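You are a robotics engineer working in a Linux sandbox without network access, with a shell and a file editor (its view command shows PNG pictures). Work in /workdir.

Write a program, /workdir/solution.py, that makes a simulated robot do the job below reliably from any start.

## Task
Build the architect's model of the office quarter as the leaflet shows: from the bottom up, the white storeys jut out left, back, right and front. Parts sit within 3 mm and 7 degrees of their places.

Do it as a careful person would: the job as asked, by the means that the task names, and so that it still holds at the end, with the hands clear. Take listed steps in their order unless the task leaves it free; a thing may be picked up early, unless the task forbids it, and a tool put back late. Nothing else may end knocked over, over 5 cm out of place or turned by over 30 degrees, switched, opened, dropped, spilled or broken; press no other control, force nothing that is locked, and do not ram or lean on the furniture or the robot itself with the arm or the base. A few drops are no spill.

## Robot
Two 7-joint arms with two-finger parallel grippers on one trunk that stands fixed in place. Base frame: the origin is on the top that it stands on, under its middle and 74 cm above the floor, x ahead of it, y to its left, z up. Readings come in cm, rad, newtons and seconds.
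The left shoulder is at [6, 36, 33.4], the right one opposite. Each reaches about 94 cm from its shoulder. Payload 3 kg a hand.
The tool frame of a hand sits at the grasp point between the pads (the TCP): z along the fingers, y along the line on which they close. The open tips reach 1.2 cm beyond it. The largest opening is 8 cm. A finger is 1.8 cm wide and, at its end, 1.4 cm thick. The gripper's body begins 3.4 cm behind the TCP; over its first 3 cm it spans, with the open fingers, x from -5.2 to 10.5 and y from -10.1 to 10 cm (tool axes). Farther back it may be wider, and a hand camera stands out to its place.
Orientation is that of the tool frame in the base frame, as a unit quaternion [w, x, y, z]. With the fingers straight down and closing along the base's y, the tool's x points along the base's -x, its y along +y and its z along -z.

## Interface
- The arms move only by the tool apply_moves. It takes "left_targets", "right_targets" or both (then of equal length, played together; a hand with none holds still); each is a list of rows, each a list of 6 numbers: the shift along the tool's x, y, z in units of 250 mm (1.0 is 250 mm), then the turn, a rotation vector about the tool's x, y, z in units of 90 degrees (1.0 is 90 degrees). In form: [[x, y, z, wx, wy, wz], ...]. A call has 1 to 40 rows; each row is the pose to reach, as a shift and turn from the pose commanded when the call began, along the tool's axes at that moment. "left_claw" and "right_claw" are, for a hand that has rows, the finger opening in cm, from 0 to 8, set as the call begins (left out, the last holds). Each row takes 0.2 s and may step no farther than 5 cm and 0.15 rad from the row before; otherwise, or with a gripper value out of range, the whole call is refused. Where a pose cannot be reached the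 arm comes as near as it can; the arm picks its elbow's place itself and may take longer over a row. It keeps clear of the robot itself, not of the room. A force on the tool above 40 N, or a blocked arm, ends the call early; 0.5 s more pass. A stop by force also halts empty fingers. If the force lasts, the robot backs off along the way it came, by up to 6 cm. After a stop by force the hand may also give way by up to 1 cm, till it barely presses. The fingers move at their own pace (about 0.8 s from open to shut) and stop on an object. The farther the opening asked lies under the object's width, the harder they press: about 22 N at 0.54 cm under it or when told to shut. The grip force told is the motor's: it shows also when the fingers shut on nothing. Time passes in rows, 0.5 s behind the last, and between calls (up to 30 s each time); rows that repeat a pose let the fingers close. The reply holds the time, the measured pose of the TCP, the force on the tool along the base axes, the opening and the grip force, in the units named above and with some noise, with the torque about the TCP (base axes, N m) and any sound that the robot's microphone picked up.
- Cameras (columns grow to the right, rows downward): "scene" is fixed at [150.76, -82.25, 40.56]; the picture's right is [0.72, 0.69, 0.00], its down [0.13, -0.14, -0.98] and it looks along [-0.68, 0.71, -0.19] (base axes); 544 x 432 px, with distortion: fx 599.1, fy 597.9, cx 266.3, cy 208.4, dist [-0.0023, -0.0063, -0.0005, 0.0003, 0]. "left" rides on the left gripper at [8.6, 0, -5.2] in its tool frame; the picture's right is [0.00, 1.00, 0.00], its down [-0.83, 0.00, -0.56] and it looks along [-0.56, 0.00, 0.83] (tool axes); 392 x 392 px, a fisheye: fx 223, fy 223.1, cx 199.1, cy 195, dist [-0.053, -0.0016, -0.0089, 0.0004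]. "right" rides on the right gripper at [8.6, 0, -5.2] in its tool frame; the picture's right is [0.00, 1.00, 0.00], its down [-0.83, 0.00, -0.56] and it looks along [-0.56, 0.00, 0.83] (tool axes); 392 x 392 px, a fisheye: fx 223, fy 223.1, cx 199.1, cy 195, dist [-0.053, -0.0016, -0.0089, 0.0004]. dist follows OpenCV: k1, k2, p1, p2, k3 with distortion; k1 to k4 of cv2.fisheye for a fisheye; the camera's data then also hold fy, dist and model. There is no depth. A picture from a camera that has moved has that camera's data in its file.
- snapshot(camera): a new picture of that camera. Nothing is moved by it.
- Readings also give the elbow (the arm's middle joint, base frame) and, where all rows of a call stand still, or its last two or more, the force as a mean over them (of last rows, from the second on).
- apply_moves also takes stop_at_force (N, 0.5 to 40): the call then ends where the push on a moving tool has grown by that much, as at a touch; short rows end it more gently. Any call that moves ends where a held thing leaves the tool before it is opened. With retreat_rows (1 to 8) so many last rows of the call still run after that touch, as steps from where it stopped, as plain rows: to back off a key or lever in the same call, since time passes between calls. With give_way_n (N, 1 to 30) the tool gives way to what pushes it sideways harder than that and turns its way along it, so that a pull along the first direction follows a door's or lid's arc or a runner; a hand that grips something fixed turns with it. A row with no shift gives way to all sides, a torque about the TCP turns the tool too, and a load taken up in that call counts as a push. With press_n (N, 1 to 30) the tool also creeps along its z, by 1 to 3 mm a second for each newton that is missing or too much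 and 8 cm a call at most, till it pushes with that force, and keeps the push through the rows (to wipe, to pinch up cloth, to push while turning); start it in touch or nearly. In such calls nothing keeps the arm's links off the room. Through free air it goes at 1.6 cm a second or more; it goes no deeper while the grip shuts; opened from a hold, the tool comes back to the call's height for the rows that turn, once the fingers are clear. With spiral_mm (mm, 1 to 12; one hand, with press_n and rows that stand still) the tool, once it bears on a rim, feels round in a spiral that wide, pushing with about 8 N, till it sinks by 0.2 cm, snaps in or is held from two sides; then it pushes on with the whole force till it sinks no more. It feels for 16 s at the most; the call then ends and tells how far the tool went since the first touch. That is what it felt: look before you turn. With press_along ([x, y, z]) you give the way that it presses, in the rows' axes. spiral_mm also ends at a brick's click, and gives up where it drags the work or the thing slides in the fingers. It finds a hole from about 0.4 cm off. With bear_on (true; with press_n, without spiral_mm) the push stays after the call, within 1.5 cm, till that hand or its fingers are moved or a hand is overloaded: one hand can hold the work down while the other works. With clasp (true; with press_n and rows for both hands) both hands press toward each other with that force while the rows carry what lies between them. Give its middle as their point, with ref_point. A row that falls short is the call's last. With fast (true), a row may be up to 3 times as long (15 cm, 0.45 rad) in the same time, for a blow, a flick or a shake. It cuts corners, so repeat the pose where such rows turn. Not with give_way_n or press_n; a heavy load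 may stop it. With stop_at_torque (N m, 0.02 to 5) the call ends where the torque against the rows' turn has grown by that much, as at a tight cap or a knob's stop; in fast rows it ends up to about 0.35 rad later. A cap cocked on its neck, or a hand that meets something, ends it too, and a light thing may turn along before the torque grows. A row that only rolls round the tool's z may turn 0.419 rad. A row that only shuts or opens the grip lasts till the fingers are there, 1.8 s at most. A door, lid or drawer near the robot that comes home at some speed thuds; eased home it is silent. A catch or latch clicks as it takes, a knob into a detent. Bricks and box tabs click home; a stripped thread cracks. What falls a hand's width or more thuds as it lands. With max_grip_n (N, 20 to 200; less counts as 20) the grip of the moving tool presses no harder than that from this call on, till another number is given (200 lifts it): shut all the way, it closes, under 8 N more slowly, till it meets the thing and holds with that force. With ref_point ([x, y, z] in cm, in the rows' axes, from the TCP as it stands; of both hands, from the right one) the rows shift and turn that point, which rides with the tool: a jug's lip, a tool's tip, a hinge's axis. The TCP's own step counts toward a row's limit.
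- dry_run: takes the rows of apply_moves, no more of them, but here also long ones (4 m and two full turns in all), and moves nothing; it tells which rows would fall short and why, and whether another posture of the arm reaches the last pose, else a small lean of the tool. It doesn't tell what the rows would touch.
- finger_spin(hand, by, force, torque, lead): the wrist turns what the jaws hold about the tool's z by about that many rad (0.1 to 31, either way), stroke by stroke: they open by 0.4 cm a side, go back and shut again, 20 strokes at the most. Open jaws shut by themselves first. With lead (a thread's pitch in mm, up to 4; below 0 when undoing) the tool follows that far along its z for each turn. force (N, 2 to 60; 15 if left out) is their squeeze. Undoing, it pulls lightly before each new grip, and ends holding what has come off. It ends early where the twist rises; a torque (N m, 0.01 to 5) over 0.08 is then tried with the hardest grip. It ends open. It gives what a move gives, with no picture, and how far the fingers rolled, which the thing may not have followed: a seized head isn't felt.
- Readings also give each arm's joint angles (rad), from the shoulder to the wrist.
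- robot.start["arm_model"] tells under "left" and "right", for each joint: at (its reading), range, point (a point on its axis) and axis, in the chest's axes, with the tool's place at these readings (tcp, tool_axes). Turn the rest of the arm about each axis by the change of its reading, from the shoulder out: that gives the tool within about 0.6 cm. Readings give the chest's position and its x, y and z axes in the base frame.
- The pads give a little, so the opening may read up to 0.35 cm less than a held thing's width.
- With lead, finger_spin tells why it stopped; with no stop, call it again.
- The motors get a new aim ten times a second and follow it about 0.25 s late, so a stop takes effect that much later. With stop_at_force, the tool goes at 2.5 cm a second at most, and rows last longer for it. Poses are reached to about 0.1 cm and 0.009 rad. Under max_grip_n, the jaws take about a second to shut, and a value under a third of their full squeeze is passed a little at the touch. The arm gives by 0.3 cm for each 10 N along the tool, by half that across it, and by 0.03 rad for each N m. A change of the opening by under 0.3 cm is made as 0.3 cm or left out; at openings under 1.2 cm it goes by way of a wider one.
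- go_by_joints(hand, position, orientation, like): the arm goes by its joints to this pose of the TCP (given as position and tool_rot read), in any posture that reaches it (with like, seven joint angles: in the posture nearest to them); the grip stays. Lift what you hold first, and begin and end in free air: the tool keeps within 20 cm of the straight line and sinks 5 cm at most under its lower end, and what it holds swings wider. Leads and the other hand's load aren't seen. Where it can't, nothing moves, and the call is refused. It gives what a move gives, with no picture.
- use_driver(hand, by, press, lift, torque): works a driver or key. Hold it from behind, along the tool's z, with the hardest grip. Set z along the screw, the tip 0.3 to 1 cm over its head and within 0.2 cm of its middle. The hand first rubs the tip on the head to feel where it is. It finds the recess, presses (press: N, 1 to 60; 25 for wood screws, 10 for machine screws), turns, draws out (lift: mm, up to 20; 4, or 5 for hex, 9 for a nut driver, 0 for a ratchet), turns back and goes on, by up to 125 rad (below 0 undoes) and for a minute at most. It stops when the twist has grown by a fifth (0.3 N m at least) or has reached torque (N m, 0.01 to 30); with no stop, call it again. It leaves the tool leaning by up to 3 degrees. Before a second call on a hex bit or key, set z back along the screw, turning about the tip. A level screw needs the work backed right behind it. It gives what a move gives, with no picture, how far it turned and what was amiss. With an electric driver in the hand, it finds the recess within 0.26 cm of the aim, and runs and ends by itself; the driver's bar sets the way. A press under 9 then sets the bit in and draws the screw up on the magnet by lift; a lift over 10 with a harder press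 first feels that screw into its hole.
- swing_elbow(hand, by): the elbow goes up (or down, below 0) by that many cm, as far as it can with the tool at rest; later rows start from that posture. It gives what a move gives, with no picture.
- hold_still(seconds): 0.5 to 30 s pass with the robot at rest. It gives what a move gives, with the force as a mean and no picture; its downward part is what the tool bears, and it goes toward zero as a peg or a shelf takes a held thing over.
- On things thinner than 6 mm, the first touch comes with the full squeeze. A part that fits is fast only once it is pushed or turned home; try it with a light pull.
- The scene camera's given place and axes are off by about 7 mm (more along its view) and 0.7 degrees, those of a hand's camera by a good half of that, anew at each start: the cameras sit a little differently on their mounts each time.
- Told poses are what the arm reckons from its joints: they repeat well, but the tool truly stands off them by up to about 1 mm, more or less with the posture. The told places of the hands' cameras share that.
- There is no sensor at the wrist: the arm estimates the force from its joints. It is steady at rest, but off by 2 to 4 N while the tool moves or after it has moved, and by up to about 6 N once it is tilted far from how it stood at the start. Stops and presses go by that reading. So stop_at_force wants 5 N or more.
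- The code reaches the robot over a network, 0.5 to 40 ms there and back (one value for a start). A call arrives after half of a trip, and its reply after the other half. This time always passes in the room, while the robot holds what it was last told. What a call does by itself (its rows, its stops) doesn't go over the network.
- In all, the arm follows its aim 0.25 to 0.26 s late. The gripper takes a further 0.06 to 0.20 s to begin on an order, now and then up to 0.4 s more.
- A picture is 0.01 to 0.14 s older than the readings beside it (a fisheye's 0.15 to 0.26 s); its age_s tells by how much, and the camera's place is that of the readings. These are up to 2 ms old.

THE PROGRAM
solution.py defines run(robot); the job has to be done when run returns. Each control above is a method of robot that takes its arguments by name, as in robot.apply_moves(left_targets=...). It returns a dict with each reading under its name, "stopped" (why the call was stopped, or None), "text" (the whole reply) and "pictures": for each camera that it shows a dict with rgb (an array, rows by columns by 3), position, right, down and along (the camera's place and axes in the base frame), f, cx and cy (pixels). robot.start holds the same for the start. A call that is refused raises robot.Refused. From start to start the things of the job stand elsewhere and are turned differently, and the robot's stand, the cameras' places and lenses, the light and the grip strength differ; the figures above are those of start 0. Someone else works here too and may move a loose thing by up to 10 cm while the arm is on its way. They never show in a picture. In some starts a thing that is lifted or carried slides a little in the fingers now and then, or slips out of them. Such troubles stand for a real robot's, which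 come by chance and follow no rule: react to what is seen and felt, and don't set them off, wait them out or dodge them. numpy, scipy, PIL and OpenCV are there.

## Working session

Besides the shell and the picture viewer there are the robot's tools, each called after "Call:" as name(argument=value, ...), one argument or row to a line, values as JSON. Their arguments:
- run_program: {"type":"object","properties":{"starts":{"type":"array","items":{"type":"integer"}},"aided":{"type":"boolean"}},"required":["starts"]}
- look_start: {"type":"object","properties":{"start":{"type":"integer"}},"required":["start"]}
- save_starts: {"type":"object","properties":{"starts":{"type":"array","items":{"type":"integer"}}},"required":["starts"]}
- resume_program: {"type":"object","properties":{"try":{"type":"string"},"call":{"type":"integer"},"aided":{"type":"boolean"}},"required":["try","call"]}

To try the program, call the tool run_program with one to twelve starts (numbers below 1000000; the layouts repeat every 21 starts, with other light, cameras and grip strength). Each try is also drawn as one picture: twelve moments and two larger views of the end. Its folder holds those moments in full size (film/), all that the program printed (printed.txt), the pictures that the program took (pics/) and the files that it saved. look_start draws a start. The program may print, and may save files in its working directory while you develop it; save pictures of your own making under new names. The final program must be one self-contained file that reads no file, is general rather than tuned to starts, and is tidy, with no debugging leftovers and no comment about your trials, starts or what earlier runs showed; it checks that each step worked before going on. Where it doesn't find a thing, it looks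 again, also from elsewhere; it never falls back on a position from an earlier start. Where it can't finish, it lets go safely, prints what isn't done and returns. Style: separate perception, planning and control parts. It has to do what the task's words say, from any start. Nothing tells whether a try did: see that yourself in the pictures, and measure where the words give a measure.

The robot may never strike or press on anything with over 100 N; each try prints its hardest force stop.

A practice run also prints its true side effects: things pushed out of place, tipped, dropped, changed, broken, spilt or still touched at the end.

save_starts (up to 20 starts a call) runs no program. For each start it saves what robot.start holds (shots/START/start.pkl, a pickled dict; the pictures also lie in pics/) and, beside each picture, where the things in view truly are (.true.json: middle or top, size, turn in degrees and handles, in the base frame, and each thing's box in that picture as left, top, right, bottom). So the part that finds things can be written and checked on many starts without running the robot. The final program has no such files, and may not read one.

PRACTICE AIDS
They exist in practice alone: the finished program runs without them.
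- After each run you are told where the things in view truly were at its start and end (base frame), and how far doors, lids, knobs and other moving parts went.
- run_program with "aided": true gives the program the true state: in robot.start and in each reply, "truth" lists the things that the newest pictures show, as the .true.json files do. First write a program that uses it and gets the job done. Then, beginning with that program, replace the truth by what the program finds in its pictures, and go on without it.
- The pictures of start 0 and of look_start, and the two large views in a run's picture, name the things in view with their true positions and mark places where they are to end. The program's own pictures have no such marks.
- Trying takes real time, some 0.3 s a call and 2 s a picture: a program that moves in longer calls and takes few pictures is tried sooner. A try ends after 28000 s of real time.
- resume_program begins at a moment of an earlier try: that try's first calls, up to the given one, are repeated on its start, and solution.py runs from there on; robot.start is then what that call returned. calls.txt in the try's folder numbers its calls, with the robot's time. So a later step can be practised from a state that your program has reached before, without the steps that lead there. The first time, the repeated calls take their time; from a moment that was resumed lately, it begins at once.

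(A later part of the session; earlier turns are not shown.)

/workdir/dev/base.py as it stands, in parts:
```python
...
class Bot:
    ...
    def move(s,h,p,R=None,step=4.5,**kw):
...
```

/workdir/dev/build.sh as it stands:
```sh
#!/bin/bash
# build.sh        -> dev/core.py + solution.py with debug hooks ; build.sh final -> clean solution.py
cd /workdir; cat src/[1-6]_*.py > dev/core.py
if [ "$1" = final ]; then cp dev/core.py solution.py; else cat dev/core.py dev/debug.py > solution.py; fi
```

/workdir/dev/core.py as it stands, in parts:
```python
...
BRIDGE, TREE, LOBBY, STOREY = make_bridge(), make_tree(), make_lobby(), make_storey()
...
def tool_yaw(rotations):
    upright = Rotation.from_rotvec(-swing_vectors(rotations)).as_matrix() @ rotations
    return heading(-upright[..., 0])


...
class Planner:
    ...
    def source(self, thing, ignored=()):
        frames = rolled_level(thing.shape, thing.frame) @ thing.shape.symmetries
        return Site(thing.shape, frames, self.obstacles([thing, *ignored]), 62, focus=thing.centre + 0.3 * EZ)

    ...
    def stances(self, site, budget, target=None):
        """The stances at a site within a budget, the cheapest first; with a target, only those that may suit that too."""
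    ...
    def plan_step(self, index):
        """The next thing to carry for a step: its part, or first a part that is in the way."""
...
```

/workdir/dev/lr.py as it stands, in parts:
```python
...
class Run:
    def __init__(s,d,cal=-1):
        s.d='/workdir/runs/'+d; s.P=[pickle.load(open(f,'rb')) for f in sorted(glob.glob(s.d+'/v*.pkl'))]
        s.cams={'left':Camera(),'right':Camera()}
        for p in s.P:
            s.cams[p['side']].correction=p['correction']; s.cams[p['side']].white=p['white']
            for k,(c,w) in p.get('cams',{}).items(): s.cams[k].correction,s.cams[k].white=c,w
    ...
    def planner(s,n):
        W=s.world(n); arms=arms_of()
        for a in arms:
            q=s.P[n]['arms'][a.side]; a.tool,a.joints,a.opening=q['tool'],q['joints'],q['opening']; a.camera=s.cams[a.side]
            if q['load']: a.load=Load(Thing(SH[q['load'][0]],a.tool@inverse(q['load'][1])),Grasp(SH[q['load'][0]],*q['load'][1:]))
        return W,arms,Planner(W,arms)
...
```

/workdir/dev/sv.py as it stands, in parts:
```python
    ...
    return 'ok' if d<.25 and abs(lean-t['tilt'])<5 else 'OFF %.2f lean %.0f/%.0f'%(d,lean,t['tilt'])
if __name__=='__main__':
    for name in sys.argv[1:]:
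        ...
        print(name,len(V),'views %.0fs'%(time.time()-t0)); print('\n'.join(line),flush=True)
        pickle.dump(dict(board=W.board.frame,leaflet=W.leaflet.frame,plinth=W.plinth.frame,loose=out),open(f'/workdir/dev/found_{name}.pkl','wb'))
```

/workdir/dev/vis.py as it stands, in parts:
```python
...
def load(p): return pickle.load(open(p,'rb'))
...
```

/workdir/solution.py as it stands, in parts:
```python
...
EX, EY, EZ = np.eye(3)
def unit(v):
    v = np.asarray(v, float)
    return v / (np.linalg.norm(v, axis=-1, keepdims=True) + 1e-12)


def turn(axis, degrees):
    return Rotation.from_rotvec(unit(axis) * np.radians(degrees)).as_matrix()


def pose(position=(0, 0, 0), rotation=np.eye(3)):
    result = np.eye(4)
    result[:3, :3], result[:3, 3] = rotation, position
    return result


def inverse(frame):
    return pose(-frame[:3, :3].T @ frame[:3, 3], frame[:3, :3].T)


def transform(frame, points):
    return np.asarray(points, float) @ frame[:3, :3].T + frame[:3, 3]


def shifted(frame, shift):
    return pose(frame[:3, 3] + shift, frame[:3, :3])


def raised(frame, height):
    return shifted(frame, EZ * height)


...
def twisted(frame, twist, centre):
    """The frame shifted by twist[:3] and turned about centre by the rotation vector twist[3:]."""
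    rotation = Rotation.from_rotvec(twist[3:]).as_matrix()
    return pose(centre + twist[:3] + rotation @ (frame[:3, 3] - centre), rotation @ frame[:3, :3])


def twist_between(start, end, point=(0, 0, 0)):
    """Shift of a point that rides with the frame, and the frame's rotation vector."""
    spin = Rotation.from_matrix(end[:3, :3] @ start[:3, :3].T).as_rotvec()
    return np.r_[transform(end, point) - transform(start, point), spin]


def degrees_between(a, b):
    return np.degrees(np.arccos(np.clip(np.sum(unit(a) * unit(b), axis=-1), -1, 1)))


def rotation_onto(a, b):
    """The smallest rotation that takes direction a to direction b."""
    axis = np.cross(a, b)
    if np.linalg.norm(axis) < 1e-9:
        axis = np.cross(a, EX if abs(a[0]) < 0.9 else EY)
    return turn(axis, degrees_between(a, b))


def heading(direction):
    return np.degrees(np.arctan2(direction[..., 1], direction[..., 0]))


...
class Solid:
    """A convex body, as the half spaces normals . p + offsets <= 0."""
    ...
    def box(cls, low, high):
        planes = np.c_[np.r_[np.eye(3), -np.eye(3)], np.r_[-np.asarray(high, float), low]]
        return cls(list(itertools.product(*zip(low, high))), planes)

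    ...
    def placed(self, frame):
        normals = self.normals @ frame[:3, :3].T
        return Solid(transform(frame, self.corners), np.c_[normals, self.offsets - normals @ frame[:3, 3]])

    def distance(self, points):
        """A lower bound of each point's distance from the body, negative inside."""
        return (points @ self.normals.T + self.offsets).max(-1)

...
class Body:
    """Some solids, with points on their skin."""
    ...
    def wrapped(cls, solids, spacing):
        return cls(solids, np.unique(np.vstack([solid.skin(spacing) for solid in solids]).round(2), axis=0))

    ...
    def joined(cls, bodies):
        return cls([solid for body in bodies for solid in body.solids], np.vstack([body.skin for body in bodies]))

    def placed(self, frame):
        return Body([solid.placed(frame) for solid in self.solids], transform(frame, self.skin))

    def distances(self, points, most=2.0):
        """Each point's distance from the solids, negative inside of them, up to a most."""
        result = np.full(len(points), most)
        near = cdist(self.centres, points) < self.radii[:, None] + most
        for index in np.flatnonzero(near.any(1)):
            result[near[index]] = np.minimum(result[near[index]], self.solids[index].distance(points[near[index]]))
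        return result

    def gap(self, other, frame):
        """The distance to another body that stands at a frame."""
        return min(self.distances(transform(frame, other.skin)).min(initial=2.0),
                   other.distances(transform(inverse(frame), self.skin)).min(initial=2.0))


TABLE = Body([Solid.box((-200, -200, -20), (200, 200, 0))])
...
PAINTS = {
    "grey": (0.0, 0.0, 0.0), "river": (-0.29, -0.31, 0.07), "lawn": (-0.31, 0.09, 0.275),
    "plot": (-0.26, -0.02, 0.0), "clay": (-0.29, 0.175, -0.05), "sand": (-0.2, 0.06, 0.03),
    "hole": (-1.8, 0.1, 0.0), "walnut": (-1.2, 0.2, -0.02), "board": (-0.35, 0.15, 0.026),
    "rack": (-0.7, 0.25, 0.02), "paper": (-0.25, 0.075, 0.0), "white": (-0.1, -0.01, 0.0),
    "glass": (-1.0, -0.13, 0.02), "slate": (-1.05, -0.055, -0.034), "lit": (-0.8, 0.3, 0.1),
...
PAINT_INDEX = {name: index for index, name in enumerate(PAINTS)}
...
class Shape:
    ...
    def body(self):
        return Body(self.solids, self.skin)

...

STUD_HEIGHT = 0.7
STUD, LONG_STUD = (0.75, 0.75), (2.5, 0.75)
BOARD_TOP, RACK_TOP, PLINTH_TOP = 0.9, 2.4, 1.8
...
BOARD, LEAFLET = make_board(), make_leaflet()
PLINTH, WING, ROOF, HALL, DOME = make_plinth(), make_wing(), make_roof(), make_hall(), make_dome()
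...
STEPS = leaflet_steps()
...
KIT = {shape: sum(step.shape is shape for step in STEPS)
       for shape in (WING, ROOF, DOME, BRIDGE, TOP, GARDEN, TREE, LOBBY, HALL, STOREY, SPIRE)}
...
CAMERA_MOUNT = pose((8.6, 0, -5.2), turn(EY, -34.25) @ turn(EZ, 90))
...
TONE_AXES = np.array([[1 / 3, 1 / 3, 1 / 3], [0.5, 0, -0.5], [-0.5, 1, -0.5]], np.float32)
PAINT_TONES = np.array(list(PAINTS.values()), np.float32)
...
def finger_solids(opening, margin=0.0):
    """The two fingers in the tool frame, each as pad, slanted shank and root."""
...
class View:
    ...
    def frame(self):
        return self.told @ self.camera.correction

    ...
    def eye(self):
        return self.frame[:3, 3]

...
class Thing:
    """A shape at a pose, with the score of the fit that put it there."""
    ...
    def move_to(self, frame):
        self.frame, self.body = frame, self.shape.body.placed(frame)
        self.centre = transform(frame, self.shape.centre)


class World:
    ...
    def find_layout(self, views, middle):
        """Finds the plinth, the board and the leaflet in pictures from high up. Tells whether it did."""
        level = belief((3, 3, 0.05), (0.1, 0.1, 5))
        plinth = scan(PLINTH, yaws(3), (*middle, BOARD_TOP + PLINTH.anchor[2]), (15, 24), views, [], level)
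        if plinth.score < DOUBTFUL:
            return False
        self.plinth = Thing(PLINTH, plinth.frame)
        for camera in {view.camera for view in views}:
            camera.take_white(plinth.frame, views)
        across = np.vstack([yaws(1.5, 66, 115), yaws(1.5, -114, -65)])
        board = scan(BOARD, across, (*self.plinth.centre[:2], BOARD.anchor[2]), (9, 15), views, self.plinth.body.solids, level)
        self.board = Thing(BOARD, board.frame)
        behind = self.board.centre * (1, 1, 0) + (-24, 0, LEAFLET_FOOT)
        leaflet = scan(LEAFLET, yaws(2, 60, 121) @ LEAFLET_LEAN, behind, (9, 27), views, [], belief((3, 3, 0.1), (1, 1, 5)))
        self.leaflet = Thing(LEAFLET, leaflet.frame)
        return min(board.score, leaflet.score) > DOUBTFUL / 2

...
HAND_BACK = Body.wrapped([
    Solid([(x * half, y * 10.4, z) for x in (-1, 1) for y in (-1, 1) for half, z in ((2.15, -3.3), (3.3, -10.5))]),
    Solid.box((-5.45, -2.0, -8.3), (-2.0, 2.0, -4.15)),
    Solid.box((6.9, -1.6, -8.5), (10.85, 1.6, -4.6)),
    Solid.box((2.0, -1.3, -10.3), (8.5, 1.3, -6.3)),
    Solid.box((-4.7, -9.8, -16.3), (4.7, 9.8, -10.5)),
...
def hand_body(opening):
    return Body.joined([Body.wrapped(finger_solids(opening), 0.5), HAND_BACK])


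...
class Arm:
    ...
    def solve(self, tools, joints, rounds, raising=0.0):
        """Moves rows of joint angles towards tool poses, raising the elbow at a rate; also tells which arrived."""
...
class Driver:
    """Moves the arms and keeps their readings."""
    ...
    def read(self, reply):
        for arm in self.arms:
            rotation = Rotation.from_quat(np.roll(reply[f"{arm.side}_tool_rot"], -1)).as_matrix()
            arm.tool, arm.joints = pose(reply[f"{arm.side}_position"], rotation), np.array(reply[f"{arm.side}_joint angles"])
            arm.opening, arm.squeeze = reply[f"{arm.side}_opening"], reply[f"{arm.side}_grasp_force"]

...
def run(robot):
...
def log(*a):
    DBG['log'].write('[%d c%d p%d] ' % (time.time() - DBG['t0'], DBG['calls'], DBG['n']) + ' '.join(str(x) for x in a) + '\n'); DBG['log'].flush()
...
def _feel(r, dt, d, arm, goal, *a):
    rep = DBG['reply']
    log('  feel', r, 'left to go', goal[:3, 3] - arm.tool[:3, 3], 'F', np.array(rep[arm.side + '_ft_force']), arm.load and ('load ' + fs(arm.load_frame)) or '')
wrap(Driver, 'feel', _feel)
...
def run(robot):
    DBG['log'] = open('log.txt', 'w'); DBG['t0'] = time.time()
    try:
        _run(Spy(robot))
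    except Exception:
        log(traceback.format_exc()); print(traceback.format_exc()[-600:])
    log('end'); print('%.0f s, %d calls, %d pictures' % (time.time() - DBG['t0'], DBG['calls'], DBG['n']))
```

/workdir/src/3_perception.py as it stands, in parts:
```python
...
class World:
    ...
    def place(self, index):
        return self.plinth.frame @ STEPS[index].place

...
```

```bash
cd /workdir/dev && cat > fake.py <<'E'
"""Offline stand-in for the robot: python3 fake.py FOUND_NAME [seed] [move=..] -> runs solution.py in /tmp/fake_NAME"""
import sys,os,re,pickle,time,numpy as np,cv2
src=open('/workdir/solution.py').read()
HOOK='''
def _rec(name):
    old=getattr(Shape,name)
    def new(s,*a,**k):
        n=len(s.solids); old(s,*a,**k); d=s.__dict__.setdefault('decals',[])
        paint=[x for x in a if isinstance(x,str)][0]
        for so in s.solids[n:]: so.paint=paint
        if name=='add_panel': d.append((np.array(a[0],float),np.array(a[1],float),np.array(a[2],float),paint))
        if name=='add_disc' and a[2]!=a[3]: d.append((np.array(a[0],float),a[1],None,paint))
    setattr(Shape,name,new)
for _n in ('add_box','add_round','add_stud','add_panel','add_disc'): _rec(_n)
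'''
exec(compile(src.replace('STUD_HEIGHT = 0.7\n','STUD_HEIGHT = 0.7;exec(%r)\n'%HOOK,1),'/workdir/solution.py','exec'))
SH={s.name:s for s in KIT}; INV=np.linalg.inv(TONE_AXES); WHITE=np.array([5.15,0,0])
PLINTH.solids[0].paint='walnut'; LEAFLET.solids=[Solid.box((-21,0,0),(21,.4,29.7))]+LEAFLET.solids
LEAF_DRAW=LEAFLET.solids.pop(0); LEAF_DRAW.paint='paper'
for so in BOARD.solids[1:]: so.paint='rack'
ROOF.decals=[(np.array([0,0,1.5]),EX*4.1,EY*1.9,'cell')]+ROOF.decals
class Fake:
    class Refused(Exception): pass
    def __init__(s,name,seed=0,move=(),slip=()):
        s.rng=np.random.default_rng(seed); st=int(name.split('start')[1])%21; s.start=pickle.load(open(f'/workdir/shots/{st}/start.pkl','rb'))
        s.arms={a.side:a for a in Driver(s).arms}; w=pickle.load(open(f'/workdir/dev/found_{name}.pkl','rb'))
        s.plinth=Thing(PLINTH,pose((*w['plinth'][:2,3],.9),turn(EZ,heading(w['plinth'][:3,0])))); s.fixed=[Thing(BOARD,w['board']),Thing(LEAFLET,w['leaflet']),s.plinth]
        s.parts=[Thing(SH[n],f) for n,f,_ in w['loose']]; s.held={}; s.t=0; s.seated={}; s.move=list(move); s.slip=list(slip); s.picks=0; s.gripping={}
        p=s.start['pictures']['left']; s.pic={k:p[k] for k in('f','fy','cx','cy','dist')}
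        u,v=np.meshgrid(np.arange(392),np.arange(392)); xy=np.c_[(u.ravel()-p['cx'])/p['f'],(v.ravel()-p['cy'])/p['fy']]; b=np.linalg.norm(xy,axis=1)+1e-9
        A=np.linspace(0,1.3,500); k=p['dist']; a=np.interp(b,A*(1+A**2*(k[0]+A**2*(k[1]+A**2*(k[2]+A**2*k[3])))),A)
        s.rays=np.c_[xy/b[:,None]*np.sin(a)[:,None],np.cos(a)].astype(np.float32); s.dark=b>.98
        s.off={h:twisted(np.eye(4),s.rng.normal(size=6)*([.2]*3+[.004]*3),np.zeros(3)) for h in s.arms}
    def say(s,*a): log('   FAKE',*a); print('FAKE t%.0f'%s.t,*a,flush=True)
    def snapshot(s,camera):
        a=s.arms[camera]; told=a.tool@CAMERA_MOUNT; F=told@s.off[camera]; eye=F[:3,3]; R=s.rays@F[:3,:3].T.astype(np.float32)
        D=np.where(R[:,2]<-.01,eye[2]/np.maximum(-R[:,2],.01),1e4); tone=np.tile(np.array([0,-.06,0.]),(len(R),1))
        items=[(t.frame,[LEAF_DRAW] if t.shape is LEAFLET else t.shape.solids,t.shape) for t in s.fixed+s.parts]
        items+=[(b.tool,finger_solids(b.opening)+([Solid.box((-2,-10.2,-10),(2,10.2,-3.4))]),None) for b in s.arms.values()]
        for fr,solids,sh in items:
            e=transform(inverse(fr),eye)
            for so in solids:
                c=transform(fr,so.centre)-eye; d=np.linalg.norm(c)
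                i=np.flatnonzero(R@c.astype(np.float32)>np.sqrt(d*d-so.radius**2)) if d>so.radius else np.arange(len(R))
                if not len(i): continue
                r=R[i]@fr[:3,:3]; rate=r@so.normals.T; rate[abs(rate)<1e-9]=1e-9; cr=-(so.normals@e+so.offsets)/rate
                en=np.where(rate<0,cr,-1); j=en.argmax(1); en=en.max(1); ok=(en>0)&(en<np.where(rate>0,cr,1e9).min(1))&(en<D[i])
                i,j,en,r=i[ok],j[ok],en[ok],r[ok]; D[i]=en; n=so.normals[j]; P=e+r*en[:,None]
                if sh is None: tone[i]=(-2.2,0,0); continue
                pa=np.full(len(i),PAINT_INDEX[getattr(so,'paint',list(PAINTS)[sh.main_paint])])
                for c0,ha,hb,p in getattr(sh,'decals',[]):
                    q=P-c0
                    m=(abs(q[:,2])<.01)&(np.hypot(q[:,0],q[:,1])<ha) if hb is None else (abs(q@unit(np.cross(ha,hb)))<.01)&(abs(q@ha)<ha@ha)&(abs(q@hb)<hb@hb)
                    pa[m]=PAINT_INDEX[p]
                nw=n@fr[:3,:3].T; tone[i]=PAINT_TONES[pa]; tone[i,0]+=(.2*(sh not in(PLINTH,BOARD))+.5*(nw[:,2]-1)+.12*nw[:,0])*(sh is not LEAFLET)
        rgb=np.exp((tone+WHITE)@INV.T)-8; rgb[s.dark]=0
        rgb=np.clip(cv2.GaussianBlur(rgb.reshape(392,392,3),(0,0),.8)+s.rng.normal(size=(392,392,3))*1.5,0,255).astype(np.uint8)
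        truth=[dict(name=t.shape.name,centre=t.centre.round(2),yaw=heading(t.frame[:3,0]),tilt=round(degrees_between(t.frame[:3,2],EZ))) for t in s.parts]
        return dict(pictures={camera:dict(s.pic,rgb=rgb,position=told[:3,3],right=told[:3,0],down=told[:3,1],along=told[:3,2])},truth=truth)
    def reply(s,stopped=None):
        r=dict(stopped=stopped,time_s=s.t)
        for h,a in s.arms.items():
            r.update({h+'_position':a.tool[:3,3].round(2),h+'_tool_rot':np.roll(Rotation.from_matrix(a.tool[:3,:3]).as_quat(),1),h+'_joint angles':a.joints,h+'_opening':a.opening,h+'_grasp_force':a.squeeze,h+'_ft_force':np.zeros(3)})
        return r
    def hold_still(s,seconds): s.t+=seconds; return s.reply()
    def go_by_joints(s,hand,position,orientation,like):
        a=s.arms[hand]; a.joints=a.solve(a.tool[None],np.array([like]),20)[0][0]; s.t+=3; return s.reply()
    def seat_of(s,t,frame):
        for i,st in enumerate(STEPS):
            if st.shape is t.shape and s.seated.get(i) in(None,t) and (st.carrier is None or st.carrier in s.seated):
                pl=s.plinth.frame@st.place; d=frame[:3,3]-pl[:3,3]
                ang=degrees_between(frame[:3,2],EZ) if t.shape.is_round else np.degrees(Rotation.from_matrix((inverse(frame)@pl@t.shape.symmetries)[:,:3,:3]).magnitude().min())
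                if np.hypot(*d[:2])<(.15 if t.shape.is_peg else .25) and ang<7 and d[2]<st.depth+.3: return i,pl,d[2]
    def touching(s,h,tool,before):
        a=s.arms[h]; mine=s.held.get(h); hand=Body.joined([Body.wrapped(finger_solids(a.opening),.5),HAND_BACK]) if 0 else hand_body(round(a.opening,1))
        others=[t for t in s.fixed+s.parts if not(mine and t is mine[0])]
        for t in others:
            if np.linalg.norm(t.centre-tool[:3,3])<t.shape.radius+30 and t.body.gap(hand,tool)<-.08: return 'hand-'+t.shape.name
        if TABLE.gap(hand,tool)<-.02: return 'hand-table'
        o=s.arms['left' if h=='right' else 'right']
        if hand_body(round(o.opening,1)).placed(o.tool).gap(hand,tool)<-.1: return 'hand-hand'
        if mine:
            t,hold=mine; fr=tool@inverse(hold); seat=s.seat_of(t,fr)
            if seat and seat[2]<-.02: return 'seat'
            for u in others+[None]:
                if seat and (u is s.plinth or u is s.fixed[0] or u is s.seated.get(STEPS[seat[0]].carrier)): continue
                b=u.body if u else TABLE; g=b.gap(t.shape.body,fr)
                if g<-.02 and g<b.gap(t.shape.body,before@inverse(hold))-.005 and not (fr[2,3]>(before@inverse(hold))[2,3]+.05 and g>-1.2): return 'load-'+(u.shape.name if u else 'table')
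    def claw(s,h,o):
        a=s.arms[h]
        if o>a.opening+.01:
            a.opening,a.squeeze=o,0
            if h in s.held:
                t=s.held.pop(h)[0]
                if not any(t is x[0] for x in s.held.values()): s.drop(t)
        elif h not in s.held:
            P=np.array(np.meshgrid(np.linspace(-.9,.9,19),np.arange(-a.opening/2,a.opening/2,.04),np.linspace(-.55,1.22,13))).reshape(3,-1).T; W=transform(a.tool,P)
            a.opening,a.squeeze=max(o,0),20*(o<=0)
            for t in s.parts:
                y=P[t.body.distances(W)<0,1]
                if len(y) and np.ptp(y)>o:
                    if not any(t is x[0] for x in s.held.values()):
                        t.move_to(shifted(t.frame,-(y.min()+y.max())/2*a.tool[:3,1])); s.seated={i:u for i,u in s.seated.items() if u is not t}; s.picks+=1
                    s.held[h]=(t,inverse(t.frame)@a.tool); a.opening,a.squeeze=np.ptp(y)-.05,21
    def drop(s,t):
        seat=s.seat_of(t,t.frame)
        if seat: s.seated[seat[0]]=t; t.move_to(pose(seat[1][:3,3]+np.clip(t.frame[:3,3]-seat[1][:3,3],-.03,.03)*(1,1,0),rotation_onto(t.frame[:3,2],EZ)@t.frame[:3,:3])); return
        b=Body.joined([TABLE]+[u.body for u in s.fixed+s.parts if u is not t]); z=t.frame[2,3]
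        while b.gap(t.shape.body,t.frame)>.03: t.move_to(raised(t.frame,-.05))
        if z-t.frame[2,3]>.5: s.say('DROP',t.shape.name,'%.1f'%(z-t.frame[2,3]))
    def shove(s,t):
        b=Body.joined([u.body for u in s.fixed+s.parts if u is not t])
        for _ in range(300):
            f=shifted(t.frame,np.r_[s.rng.uniform(-7,7,2),0]); f=raised(f,.9-transform(f,t.shape.skin)[:,2].min())
            if b.gap(t.shape.body,raised(f,.5))>.3 and BOARD.solids[0].distance(transform(inverse(s.fixed[0].frame),f[:3,3])*(1,1,0)+.1)<0:
                s.say('moves',t.shape.name,f[:3,3]-t.frame[:3,3]); return t.move_to(f)
    def apply_moves(s,left_targets=None,right_targets=None,left_claw=None,right_claw=None,stop_at_force=None,press_n=None,**k):
        h='left' if left_targets else 'right'; a=s.arms[h]; rows=np.array(left_targets or right_targets); o=left_claw if h=='left' else right_claw
        T=[a.tool]+[a.tool@pose(r[:3]*25,Rotation.from_rotvec(r[3:]*np.pi/2).as_matrix()) for r in rows]
        if len(rows)>40 or any(np.linalg.norm(twist_between(p,q)[:3])>5 or np.linalg.norm(twist_between(p,q)[3:])>.15 for p,q in zip(T,T[1:])): s.say('REFUSED'); raise s.Refused('row too long')
        if o is not None: s.claw(h,o)
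        s.t+=.5
        if s.move and s.picks>=s.move[0] and o is not None and len(rows)>8 and not s.held:
            t=min((t for t in s.parts if t not in s.seated.values()),key=lambda t:np.linalg.norm(t.centre-T[-1][:3,3])); s.move.pop(0); s.shove(t)
        for p,q in zip(T,T[1:]):
            tw=twist_between(p,q); n=max(1,int(np.linalg.norm(tw[:3])/(.04 if stop_at_force else 2))); s.t+=max(.2,np.linalg.norm(tw[:3])/2.5*bool(stop_at_force))
            for j in range(n*(np.abs(tw).max()>1e-5)):
                tool=twisted(p,tw*(j+1)/n,p[:3,3]); why=s.touching(h,tool,a.tool); jo,ok=a.solve(tool[None],a.joints[None],8)
                if not ok[0] or (jo[0]<a.limits[:,0]).any() or (jo[0]>a.limits[:,1]).any(): why='limit %s'%jo[0]
                if why:
                    if not stop_at_force or why[:4] not in('seat','load'): s.say('HIT',h,why,tool[:3,3])
                    return s.reply('stopped by '+why)
                a.tool,a.joints=tool,jo[0]
                if h in s.held: s.held[h][0].move_to(tool@inverse(s.held[h][1]))
            if s.slip and s.picks>=s.slip[0] and h in s.held and len(s.held)==1 and tw[2]>.3:
                s.slip.pop(0); t=s.held.pop(h)[0]; s.say('slips',t.shape.name); s.drop(t); a.opening,a.squeeze=max(a.opening-1,0),0
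        return s.reply()
if __name__=='__main__':
    name=sys.argv[1]; d='/tmp/fake_'+name; os.system(f'rm -rf {d}; mkdir {d}'); os.chdir(d)
    opt={k:eval(v) for k,v in (x.split('=') for x in sys.argv[2:])}; f=Fake(name,**opt); run(f)
    print(name,'seated',len(f.seated),'sim time %.0f'%f.t)
E
cd /workdir && bash dev/build.sh && cd dev && export OMP_NUM_THREADS=1 && (timeout 560 python3 fake.py 009_start0 > /tmp/f0.txt 2>&1 & timeout 560 python3 fake.py 008_start16 > /tmp/f1.txt 2>&1; wait; tail -20 /tmp/f0.txt /tmp/f1.txt -n 20)
```

```text
tail: option used in invalid context -- 2
```

```bash
tail -n 20 /tmp/f0.txt /tmp/f1.txt; grep -c . /tmp/fake_*/log.txt; grep -E "====|TROUBLE|FAKE|INSPECT|route|PLAN" /tmp/fake_009_start0/log.txt | cut -c1-150 | head -60
```

```text
==> /tmp/f0.txt <==
Not done: tree 3, tree 4, lobby block, storey jutting left, storey jutting back, storey jutting right, storey jutting front, roof garden, tower top, spire.
391 s, 350 calls, 92 pictures
009_start0 seated 8 sim time 576

==> /tmp/f1.txt <==
Not done: tree 4, lobby block, storey jutting left, storey jutting back, storey jutting right, storey jutting front, roof garden, tower top, spire.
184 s, 311 calls, 106 pictures
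008_start16 seated 9 sim time 542
/tmp/fake_008_start16/log.txt:290
/tmp/fake_009_start0/log.txt:410
[43 c66 p28] ==== step 0 lower wing floor
[44 c66 p28] PLAN wing floor cost 2.5 seats True 1.1s
[47 c80 p31] ==== step 1 upper wing floor
[47 c80 p31] PLAN wing floor cost 2.5 seats True 0.4s
[50 c93 p34] ==== step 2 solar roof
[52 c93 p34] PLAN solar roof cost 3.7 seats True 2.6s
[55 c108 p37] ==== step 3 round hall
[55 c108 p37] PLAN round hall cost 1.2 seats True 0.4s
[58 c123 p40] ==== step 4 dome
[58 c123 p40] PLAN dome cost 1.2 seats True 0.3s
[60 c136 p43] ==== step 5 footbridge
[62 c136 p43] PLAN footbridge cost 3.4 seats True 1.7s
[65 c150 p46] ==== step 6 tree 1
[66 c150 p46] PLAN tree cost 1.3 seats True 1.8s
[71 c169 p51] ==== step 7 tree 2
[72 c169 p51] PLAN tree cost 1.3 seats True 0.3s
[77 c188 p56] ==== step 8 tree 3
[99 c188 p56] PLAN roof garden cost 1.3 seats False 3.9s
[99 c188 p56] PLAN roof garden cost 1.3 seats False 22.1s
[101 c203 p59] ==== step 8 tree 3
[125 c203 p59] PLAN storey cost 3.7 seats False 4.2s
[125 c203 p59] PLAN storey cost 3.7 seats False 24.1s
[128 c217 p62] ==== step 8 tree 3
[156 c217 p62] PLAN roof garden cost 1.3 seats False 5.1s
[156 c217 p62] PLAN roof garden cost 1.3 seats False 26.9s
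[158 c231 p65] ==== step 8 tree 3
[179 c231 p65] PLAN roof garden cost 1.3 seats False 3.2s
[179 c231 p65] PLAN roof garden cost 1.3 seats False 21.1s
[181 c244 p68] ==== step 8 tree 3
[208 c244 p68] PLAN roof garden cost 1.2 seats False 6.1s
[208 c244 p68] PLAN roof garden cost 1.2 seats False 27.0s
[210 c257 p71] ==== step 8 tree 3
[235 c257 p71] PLAN roof garden cost 1.3 seats False 3.8s
[235 c257 p71] PLAN roof garden cost 1.3 seats False 25.0s
[237 c270 p74] ==== step 8 tree 3
[263 c270 p74] PLAN roof garden cost 1.3 seats False 4.4s
[263 c270 p74] PLAN roof garden cost 1.3 seats False 26.6s
[265 c283 p77] ==== step 8 tree 3
[286 c283 p77] PLAN roof garden cost 1.3 seats False 3.3s
[286 c283 p77] PLAN roof garden cost 1.3 seats False 20.8s
[288 c296 p80] ==== step 8 tree 3
[314 c296 p80] PLAN roof garden cost 1.3 seats False 4.7s
[314 c296 p80] PLAN roof garden cost 1.3 seats False 25.3s
[316 c309 p83] ==== step 8 tree 3
[339 c309 p83] PLAN roof garden cost 1.3 seats False 3.4s
[339 c309 p83] PLAN roof garden cost 1.3 seats False 23.2s
[341 c322 p86] ==== step 8 tree 3
[364 c322 p86] PLAN roof garden cost 1.2 seats False 4.2s
[364 c322 p86] PLAN roof garden cost 1.2 seats False 22.8s
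[366 c335 p89] ==== step 8 tree 3
[388 c335 p89] PLAN roof garden cost 1.3 seats False 4.3s
[388 c335 p89] PLAN roof garden cost 1.3 seats False 22.4s
[390 c348 p92] TROUBLE the job ends None
```

```bash
cd /workdir/dev && sed -i "s#s.d='/workdir/runs/'+d;#s.d=d if d[0]=='/' else '/workdir/runs/'+d;#" lr.py && grep -E "====|TROUBLE|FAKE|INSPECT|route|PLAN" /tmp/fake_008_start16/log.txt | tail -n 22 | cut -c1-150; cat > t_x.py <<'E'
from lr import *
r=Run('/tmp/fake_009_start0'); W,arms,P=r.planner(56)
for t in W.loose:
    if t.shape is TREE:
        print(t.frame[:3,3],t.frame[:3,2]); t0=time.time()
        for s in P.stances(P.source(t),6)[:8]: tool=s.frame@s.grasp.hold; print('   ',s.arm.side,'%.1f'%s.cost,s.grasp.width,s.grasp.hold[:3,3],'lean %.0f'%degrees_between(tool[:3,2],-EZ),s.opening)
        print(time.time()-t0)
t0=time.time()
for s in P.stances(P.seat(8,[]),6)[:12]: tool=s.frame@s.grasp.hold; print('   ',s.arm.side,'%.1f'%s.cost,s.grasp.width,s.grasp.hold[:3,3],'lean %.0f yaw %.0f'%(degrees_between(tool[:3,2],-EZ),tool_yaw(tool[:3,:3])),s.opening)
print(time.time()-t0); print(W.place(8)[:3,3],{i:t.frame[:3,3] for i,t in W.seated.items()})
E
OMP_NUM_THREADS=1 python3 t_x.py
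```

```text
[60 c126 p40] PLAN dome cost 2.0 seats True 0.3s
[62 c139 p43] ==== step 5 footbridge
[64 c139 p43] PLAN footbridge cost 3.7 seats True 1.7s
[66 c152 p46] ==== step 6 tree 1
[68 c152 p46] PLAN tree cost 1.8 seats True 1.2s
[71 c170 p51] ==== step 7 tree 2
[72 c170 p51] PLAN tree cost 1.3 seats True 0.3s
[76 c189 p56] ==== step 8 tree 3
[80 c189 p56] PLAN tree cost 9.7 seats True 3.4s
[86 c221 p64] ==== step 9 tree 4
[110 c221 p64] PLAN none 5.3s
[110 c221 p64] PLAN none 22.9s
[113 c229 p68] ==== step 9 tree 4
[134 c229 p68] PLAN none 5.8s
[134 c229 p68] PLAN none 21.5s
[141 c270 p87] ==== step 9 tree 4
[159 c270 p87] PLAN none 4.5s
[159 c270 p87] PLAN none 17.1s
[166 c310 p106] ==== step 9 tree 4
[183 c310 p106] PLAN none 4.5s
[183 c310 p106] PLAN none 17.3s
[183 c310 p106] TROUBLE the job ends None
[59.051 13.38   1.825] [ 0.965 -0.254  0.065]
    left 3.6 2.3 [-0.705  0.     3.639] lean 11 3.4
    left 3.9 2.3 [0.705 0.    3.639] lean 11 3.4
    right 4.2 2.3 [-0.705  0.     3.639] lean 11 3.4
    right 4.3 2.3 [0.705 0.    3.639] lean 11 3.4
5.936302661895752
[70.257 13.219  1.134] [0.251 0.968 0.01 ]
5.46465277671814
    left 0.5 2.3 [-0.    0.    3.78] lean 0 yaw -30 4.1
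    right 0.6 2.3 [-0.    0.    3.78] lean 0 yaw 30 4.1
    left 0.8 2.3 [-0.    0.    4.18] lean 0 yaw -30 4.1
    right 0.9 2.3 [-0.    0.    4.18] lean 0 yaw 30 4.1
    left 1.2 2.3 [0.085 0.    3.769] lean 15 yaw -30 4.1
    right 1.2 2.3 [0.085 0.    3.769] lean 15 yaw 30 4.1
    right 1.3 2.3 [-0.085  0.     3.769] lean 15 yaw -15 4.1
    left 1.3 2.3 [-0.085  0.     3.769] lean 15 yaw -150 4.1
    left 1.5 2.3 [0.189 0.    4.155] lean 15 yaw -30 4.1
    right 1.6 2.3 [0.189 0.    4.155] lean 15 yaw 30 4.1
    right 1.6 2.3 [-0.189  0.     4.155] lean 15 yaw -15 4.1
    left 1.6 2.3 [-0.189  0.     4.155] lean 15 yaw -150 4.1
1.7574360370635986
[52.398  2.757  1.597] {0: array([42.961, 19.567,  2.7  ]), 1: array([42.955, 19.534,  4.716]), 2: array([42.962, 19.545,  6.696]), 3: array([54.434, 20.582,  2.686]), 4: array([54.47 , 20.575,  4.883]), 5: array([53.978, 12.752,  1.602]), 6: array([48.554, 19.744,  1.592]), 7: array([56.42 ,  2.738,  1.595])}
```

```bash
cd /workdir/dev && cat > t_x.py <<'E'
from lr import *
import cProfile,pstats
r=Run('/tmp/fake_009_start0'); W,arms,P=r.planner(56)
cProfile.run('P.plan_step(8)','/tmp/prof'); pstats.Stats('/tmp/prof').sort_stats('cumtime').print_stats(22)
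r=Run('/tmp/fake_008_start16'); W,arms,P=r.planner(64)
print([(t.shape.name,t.centre.round(1),t.frame[:3,2].round(2)) for t in W.loose]); print(W.board.frame[:2,3],W.plinth.frame[:2,3])
E
OMP_NUM_THREADS=1 python3 t_x.py | grep -v '^$' | cut -c1-900 | sed 's#/workdir/dev/##; s#/usr/local/lib/python3[^ ]*/##'
```

```text
Mon Dec 28 13:56:57 2026    /tmp/prof
         7945815 function calls (7943722 primitive calls) in 27.516 seconds
   Ordered by: cumulative time
   List reduced from 263 to 22 due to restriction <22>
   ncalls  tottime  percall  cumtime  percall filename:lineno(function)
        1    0.000    0.000   27.519   27.519 {built-in method builtins.exec}
        1    0.000    0.000   27.519   27.519 <string>:1(<module>)
        1    0.001    0.001   27.519   27.519 core.py:1830(plan_step)
       43    0.035    0.001   26.585    0.618 core.py:1742(stances)
     2284    0.092    0.000   25.545    0.011 core.py:1604(stance)
        2    0.000    0.000   22.132   11.066 core.py:1797(plan_seating)
     5131    0.038    0.000   13.191    0.003 core.py:1591(approach)
     9505    0.053    0.000   13.136    0.001 core.py:184(gap)
    20439    3.576    0.000   12.634    0.001 core.py:176(distances)
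     1428    0.083    0.000   11.864    0.008 core.py:1437(strain)
     4177    0.030    0.000   11.238    0.003 core.py:1540(approach)
     1428    0.074    0.000   10.996    0.008 core.py:1413(postures)
     1428    2.094    0.001   10.119    0.007 core.py:1398(solve)
   166475    1.745    0.000    5.673    0.000 core.py:132(distance)
        1    0.000    0.000    5.356    5.356 {built-in method builtins.next}
        2    0.000    0.000    5.356    2.678 core.py:1846(<genexpr>)
        2    0.000    0.000    5.356    2.678 core.py:1845(<genexpr>)
        1    0.000    0.000    5.356    5.356 core.py:1814(plan_set_down)
   420120    4.382    0.000    4.382    0.000 {method 'reduce' of 'numpy.ufunc' objects}
   185954    0.114    0.000    4.009    0.000 {method 'max' of 'numpy.ndarray' objects}
    18312    2.585    0.000    3.035    0.000 core.py:1387(forward)
[('tower top', array([ 40. , -22.3,   1.9]), array([ 0.  , -0.37,  0.93])), ('roof garden', array([48. , -4.6,  2.1]), array([-0.,  0.,  1.])), ('lobby block', array([69.4,  2.5,  2.3]), array([0.31, 0.01, 0.95])), ('storey', array([ 48.5, -15.8,   2.5]), array([-0., -0.,  1.])), ('storey', array([ 66.3, -14.6,   2.6]), array([-0.01, -0.05,  1.  ])), ('storey', array([56.3, -4.5,  2.5]), array([-0.02,  0.01,  1.  ])), ('storey', array([ 56.9, -15.9,   2.7]), array([-0.05, -0.03,  1.  ])), ('spire', array([60. , 13.3,  2.1]), array([-0.96, -0.02,  0.29]))]
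[52.755 15.004] [48.218 15.47 ]
```

```bash
cd /workdir/dev && cat > t_x.py <<'E'
from lr import *
r=Run('/tmp/fake_008_start16'); W,arms,P=r.planner(63)
print([(t.shape.name,t.centre.round(1),t.frame[:3,2].round(2)) for t in W.loose if t.shape is TREE])
r=Run('/tmp/fake_008_start16'); print(r.P[20]['truth'][0:0])
import glob
for f in sorted(glob.glob('found_*.pkl')):
    w=pickle.load(open(f,'rb')); B=w['board']
    print(f[6:-4],'board',B[:2,3].round(1),round(heading(B[:3,0])),[(n[0],tuple(transform(inverse(B),transform(fr,SH[n].centre)).round(1).tolist()),tuple((fr[:3,2]@B[:3,:3]).round(1).tolist())) for n,fr,_ in w['loose'] if n in('tree','spire') and fr[2,2]<.97])
E
OMP_NUM_THREADS=1 python3 t_x.py; grep -A4 "find tree" /tmp/fake_008_start16/log.txt | head -12;  grep -A3 "look_closer" /tmp/fake_008_start16/log.txt | head -20
```

```text
[('tree', array([62.2,  4.2,  2.3]), array([-0.67,  0.72, -0.19]))]
[]
008_start0 board [53.5 12.3] 90 [('t', (3.3, -17.4, 1.1), (1.0, -0.2, 0.0)), ('t', (0.5, -8.0, 2.1), (-0.3, -1.0, 0.0))]
008_start10 board [53.6 13. ] 90 [('t', (-6.4, -15.8, 2.0), (0.2, 1.0, 0.0)), ('t', (-13.4, -14.6, 2.2), (0.7, -0.7, -0.1)), ('t', (10.1, -14.2, 2.6), (-0.1, -0.9, -0.4)), ('s', (-10.3, -7.5, 2.3), (0.0, 0.9, 0.4))]
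008_start15 board [53.3 10.4] 93 [('t', (22.4, -7.9, 2.0), (-1.0, -0.3, 0.0)), ('t', (-13.7, -14.0, 2.1), (0.9, -0.3, -0.1)), ('s', (10.0, -21.5, 0.7), (-0.0, -1.0, 0.0))]
008_start16 board [52.8 15. ] 90 [('t', (-10.9, -9.4, 2.3), (0.7, 0.7, -0.2)), ('t', (-20.4, -9.4, 2.1), (-0.2, 1.0, 0.0)), ('s', (-1.7, -7.2, 2.1), (-0.0, 1.0, 0.3))]
008_start7 board [53.5 12.4] 90 [('t', (21.9, 2.0, 2.0), (-0.1, -1.0, 0.0)), ('t', (12.0, -7.9, 2.0), (-1.0, -0.0, -0.0)), ('t', (-5.0, -9.6, 2.3), (0.9, 0.5, -0.1)), ('t', (5.0, -14.4, 2.3), (0.8, -0.6, -0.2)), ('s', (-5.1, -18.4, 0.8), (0.0, -1.0, -0.2))]
008_start8 board [48.6 18.1] 91 [('t', (16.4, -9.4, 2.1), (0.3, -1.0, 0.0)), ('t', (-12.8, -8.9, 2.1), (-0.1, 1.0, -0.0)), ('t', (-5.7, -8.3, 2.0), (1.0, -0.1, 0.1))]
009_start0 board [53.5 12.3] 90 [('t', (0.5, -8.0, 2.0), (-0.3, -1.0, 0.1)), ('t', (3.3, -17.4, 1.1), (1.0, -0.2, 0.0))]
009_start1 board [53.5 12.4] 90 [('t', (16.2, 6.0, 2.0), (-0.7, 0.8, -0.0)), ('t', (-3.9, -8.1, 2.0), (0.7, -0.7, 0.0)), ('t', (10.9, -9.0, 2.5), (0.2, 0.9, -0.3))]
009_start10 board [53.6 12.5] 90 [('t', (-5.9, -15.9, 2.1), (0.2, 1.0, 0.0)), ('t', (-12.9, -14.6, 2.1), (0.7, -0.7, 0.0)), ('t', (10.6, -14.2, 2.6), (-0.1, -0.9, -0.4)), ('s', (-9.8, -7.5, 2.3), (-0.0, 0.9, 0.4))]
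[28 c60 p25] find tree 2.6s 
      0.80 [64.64 -4.94  2.09] lean 88.4 yaw -78.6 truth d [-0.02  0.    0.01] tilt 89/88.4 dyaw 0.0 
      0.78 [69.5 10.5  0. ] lean 0.0 yaw -46.2 truth d [-0.01  0.    0.  ] tilt 0/0.0 dyaw 0.0 
      0.76 [69.6  23.3   0.01] lean 0.0 yaw -6.3 truth d [-0.02  0.01  0.01] tilt 0/0.0 dyaw 0.0 
      0.75 [63.87  2.3   2.65] lean 99.2 yaw -138.2 truth d [-0.01 -0.   -0.03] tilt 101/99.2 dyaw -0.0
--
[113 c229 p68] find tree 0.6s 
      0.79 [63.87  2.31  2.65] lean 99.8 yaw -138.4 truth d [-0.01 -0.01 -0.05] tilt 101/99.8 dyaw -0.0
[113 c229 p68] ==== step 9 tree 4
[134 c229 p68] PLAN none 5.8s
[134 c229 p68] PLAN none 21.5s
--
[41 c67 p28] look_closer 
      0.55 [62.68 13.35  1.21] lean 72.2 yaw -87.7 truth d [-0.    0.01 -0.07] tilt 73/72.2 dyaw -0.0
[41 c67 p28] ==== step 0 lower wing floor
[45 c67 p28] PLAN wing floor cost 2.8 seats True 4.4s
```

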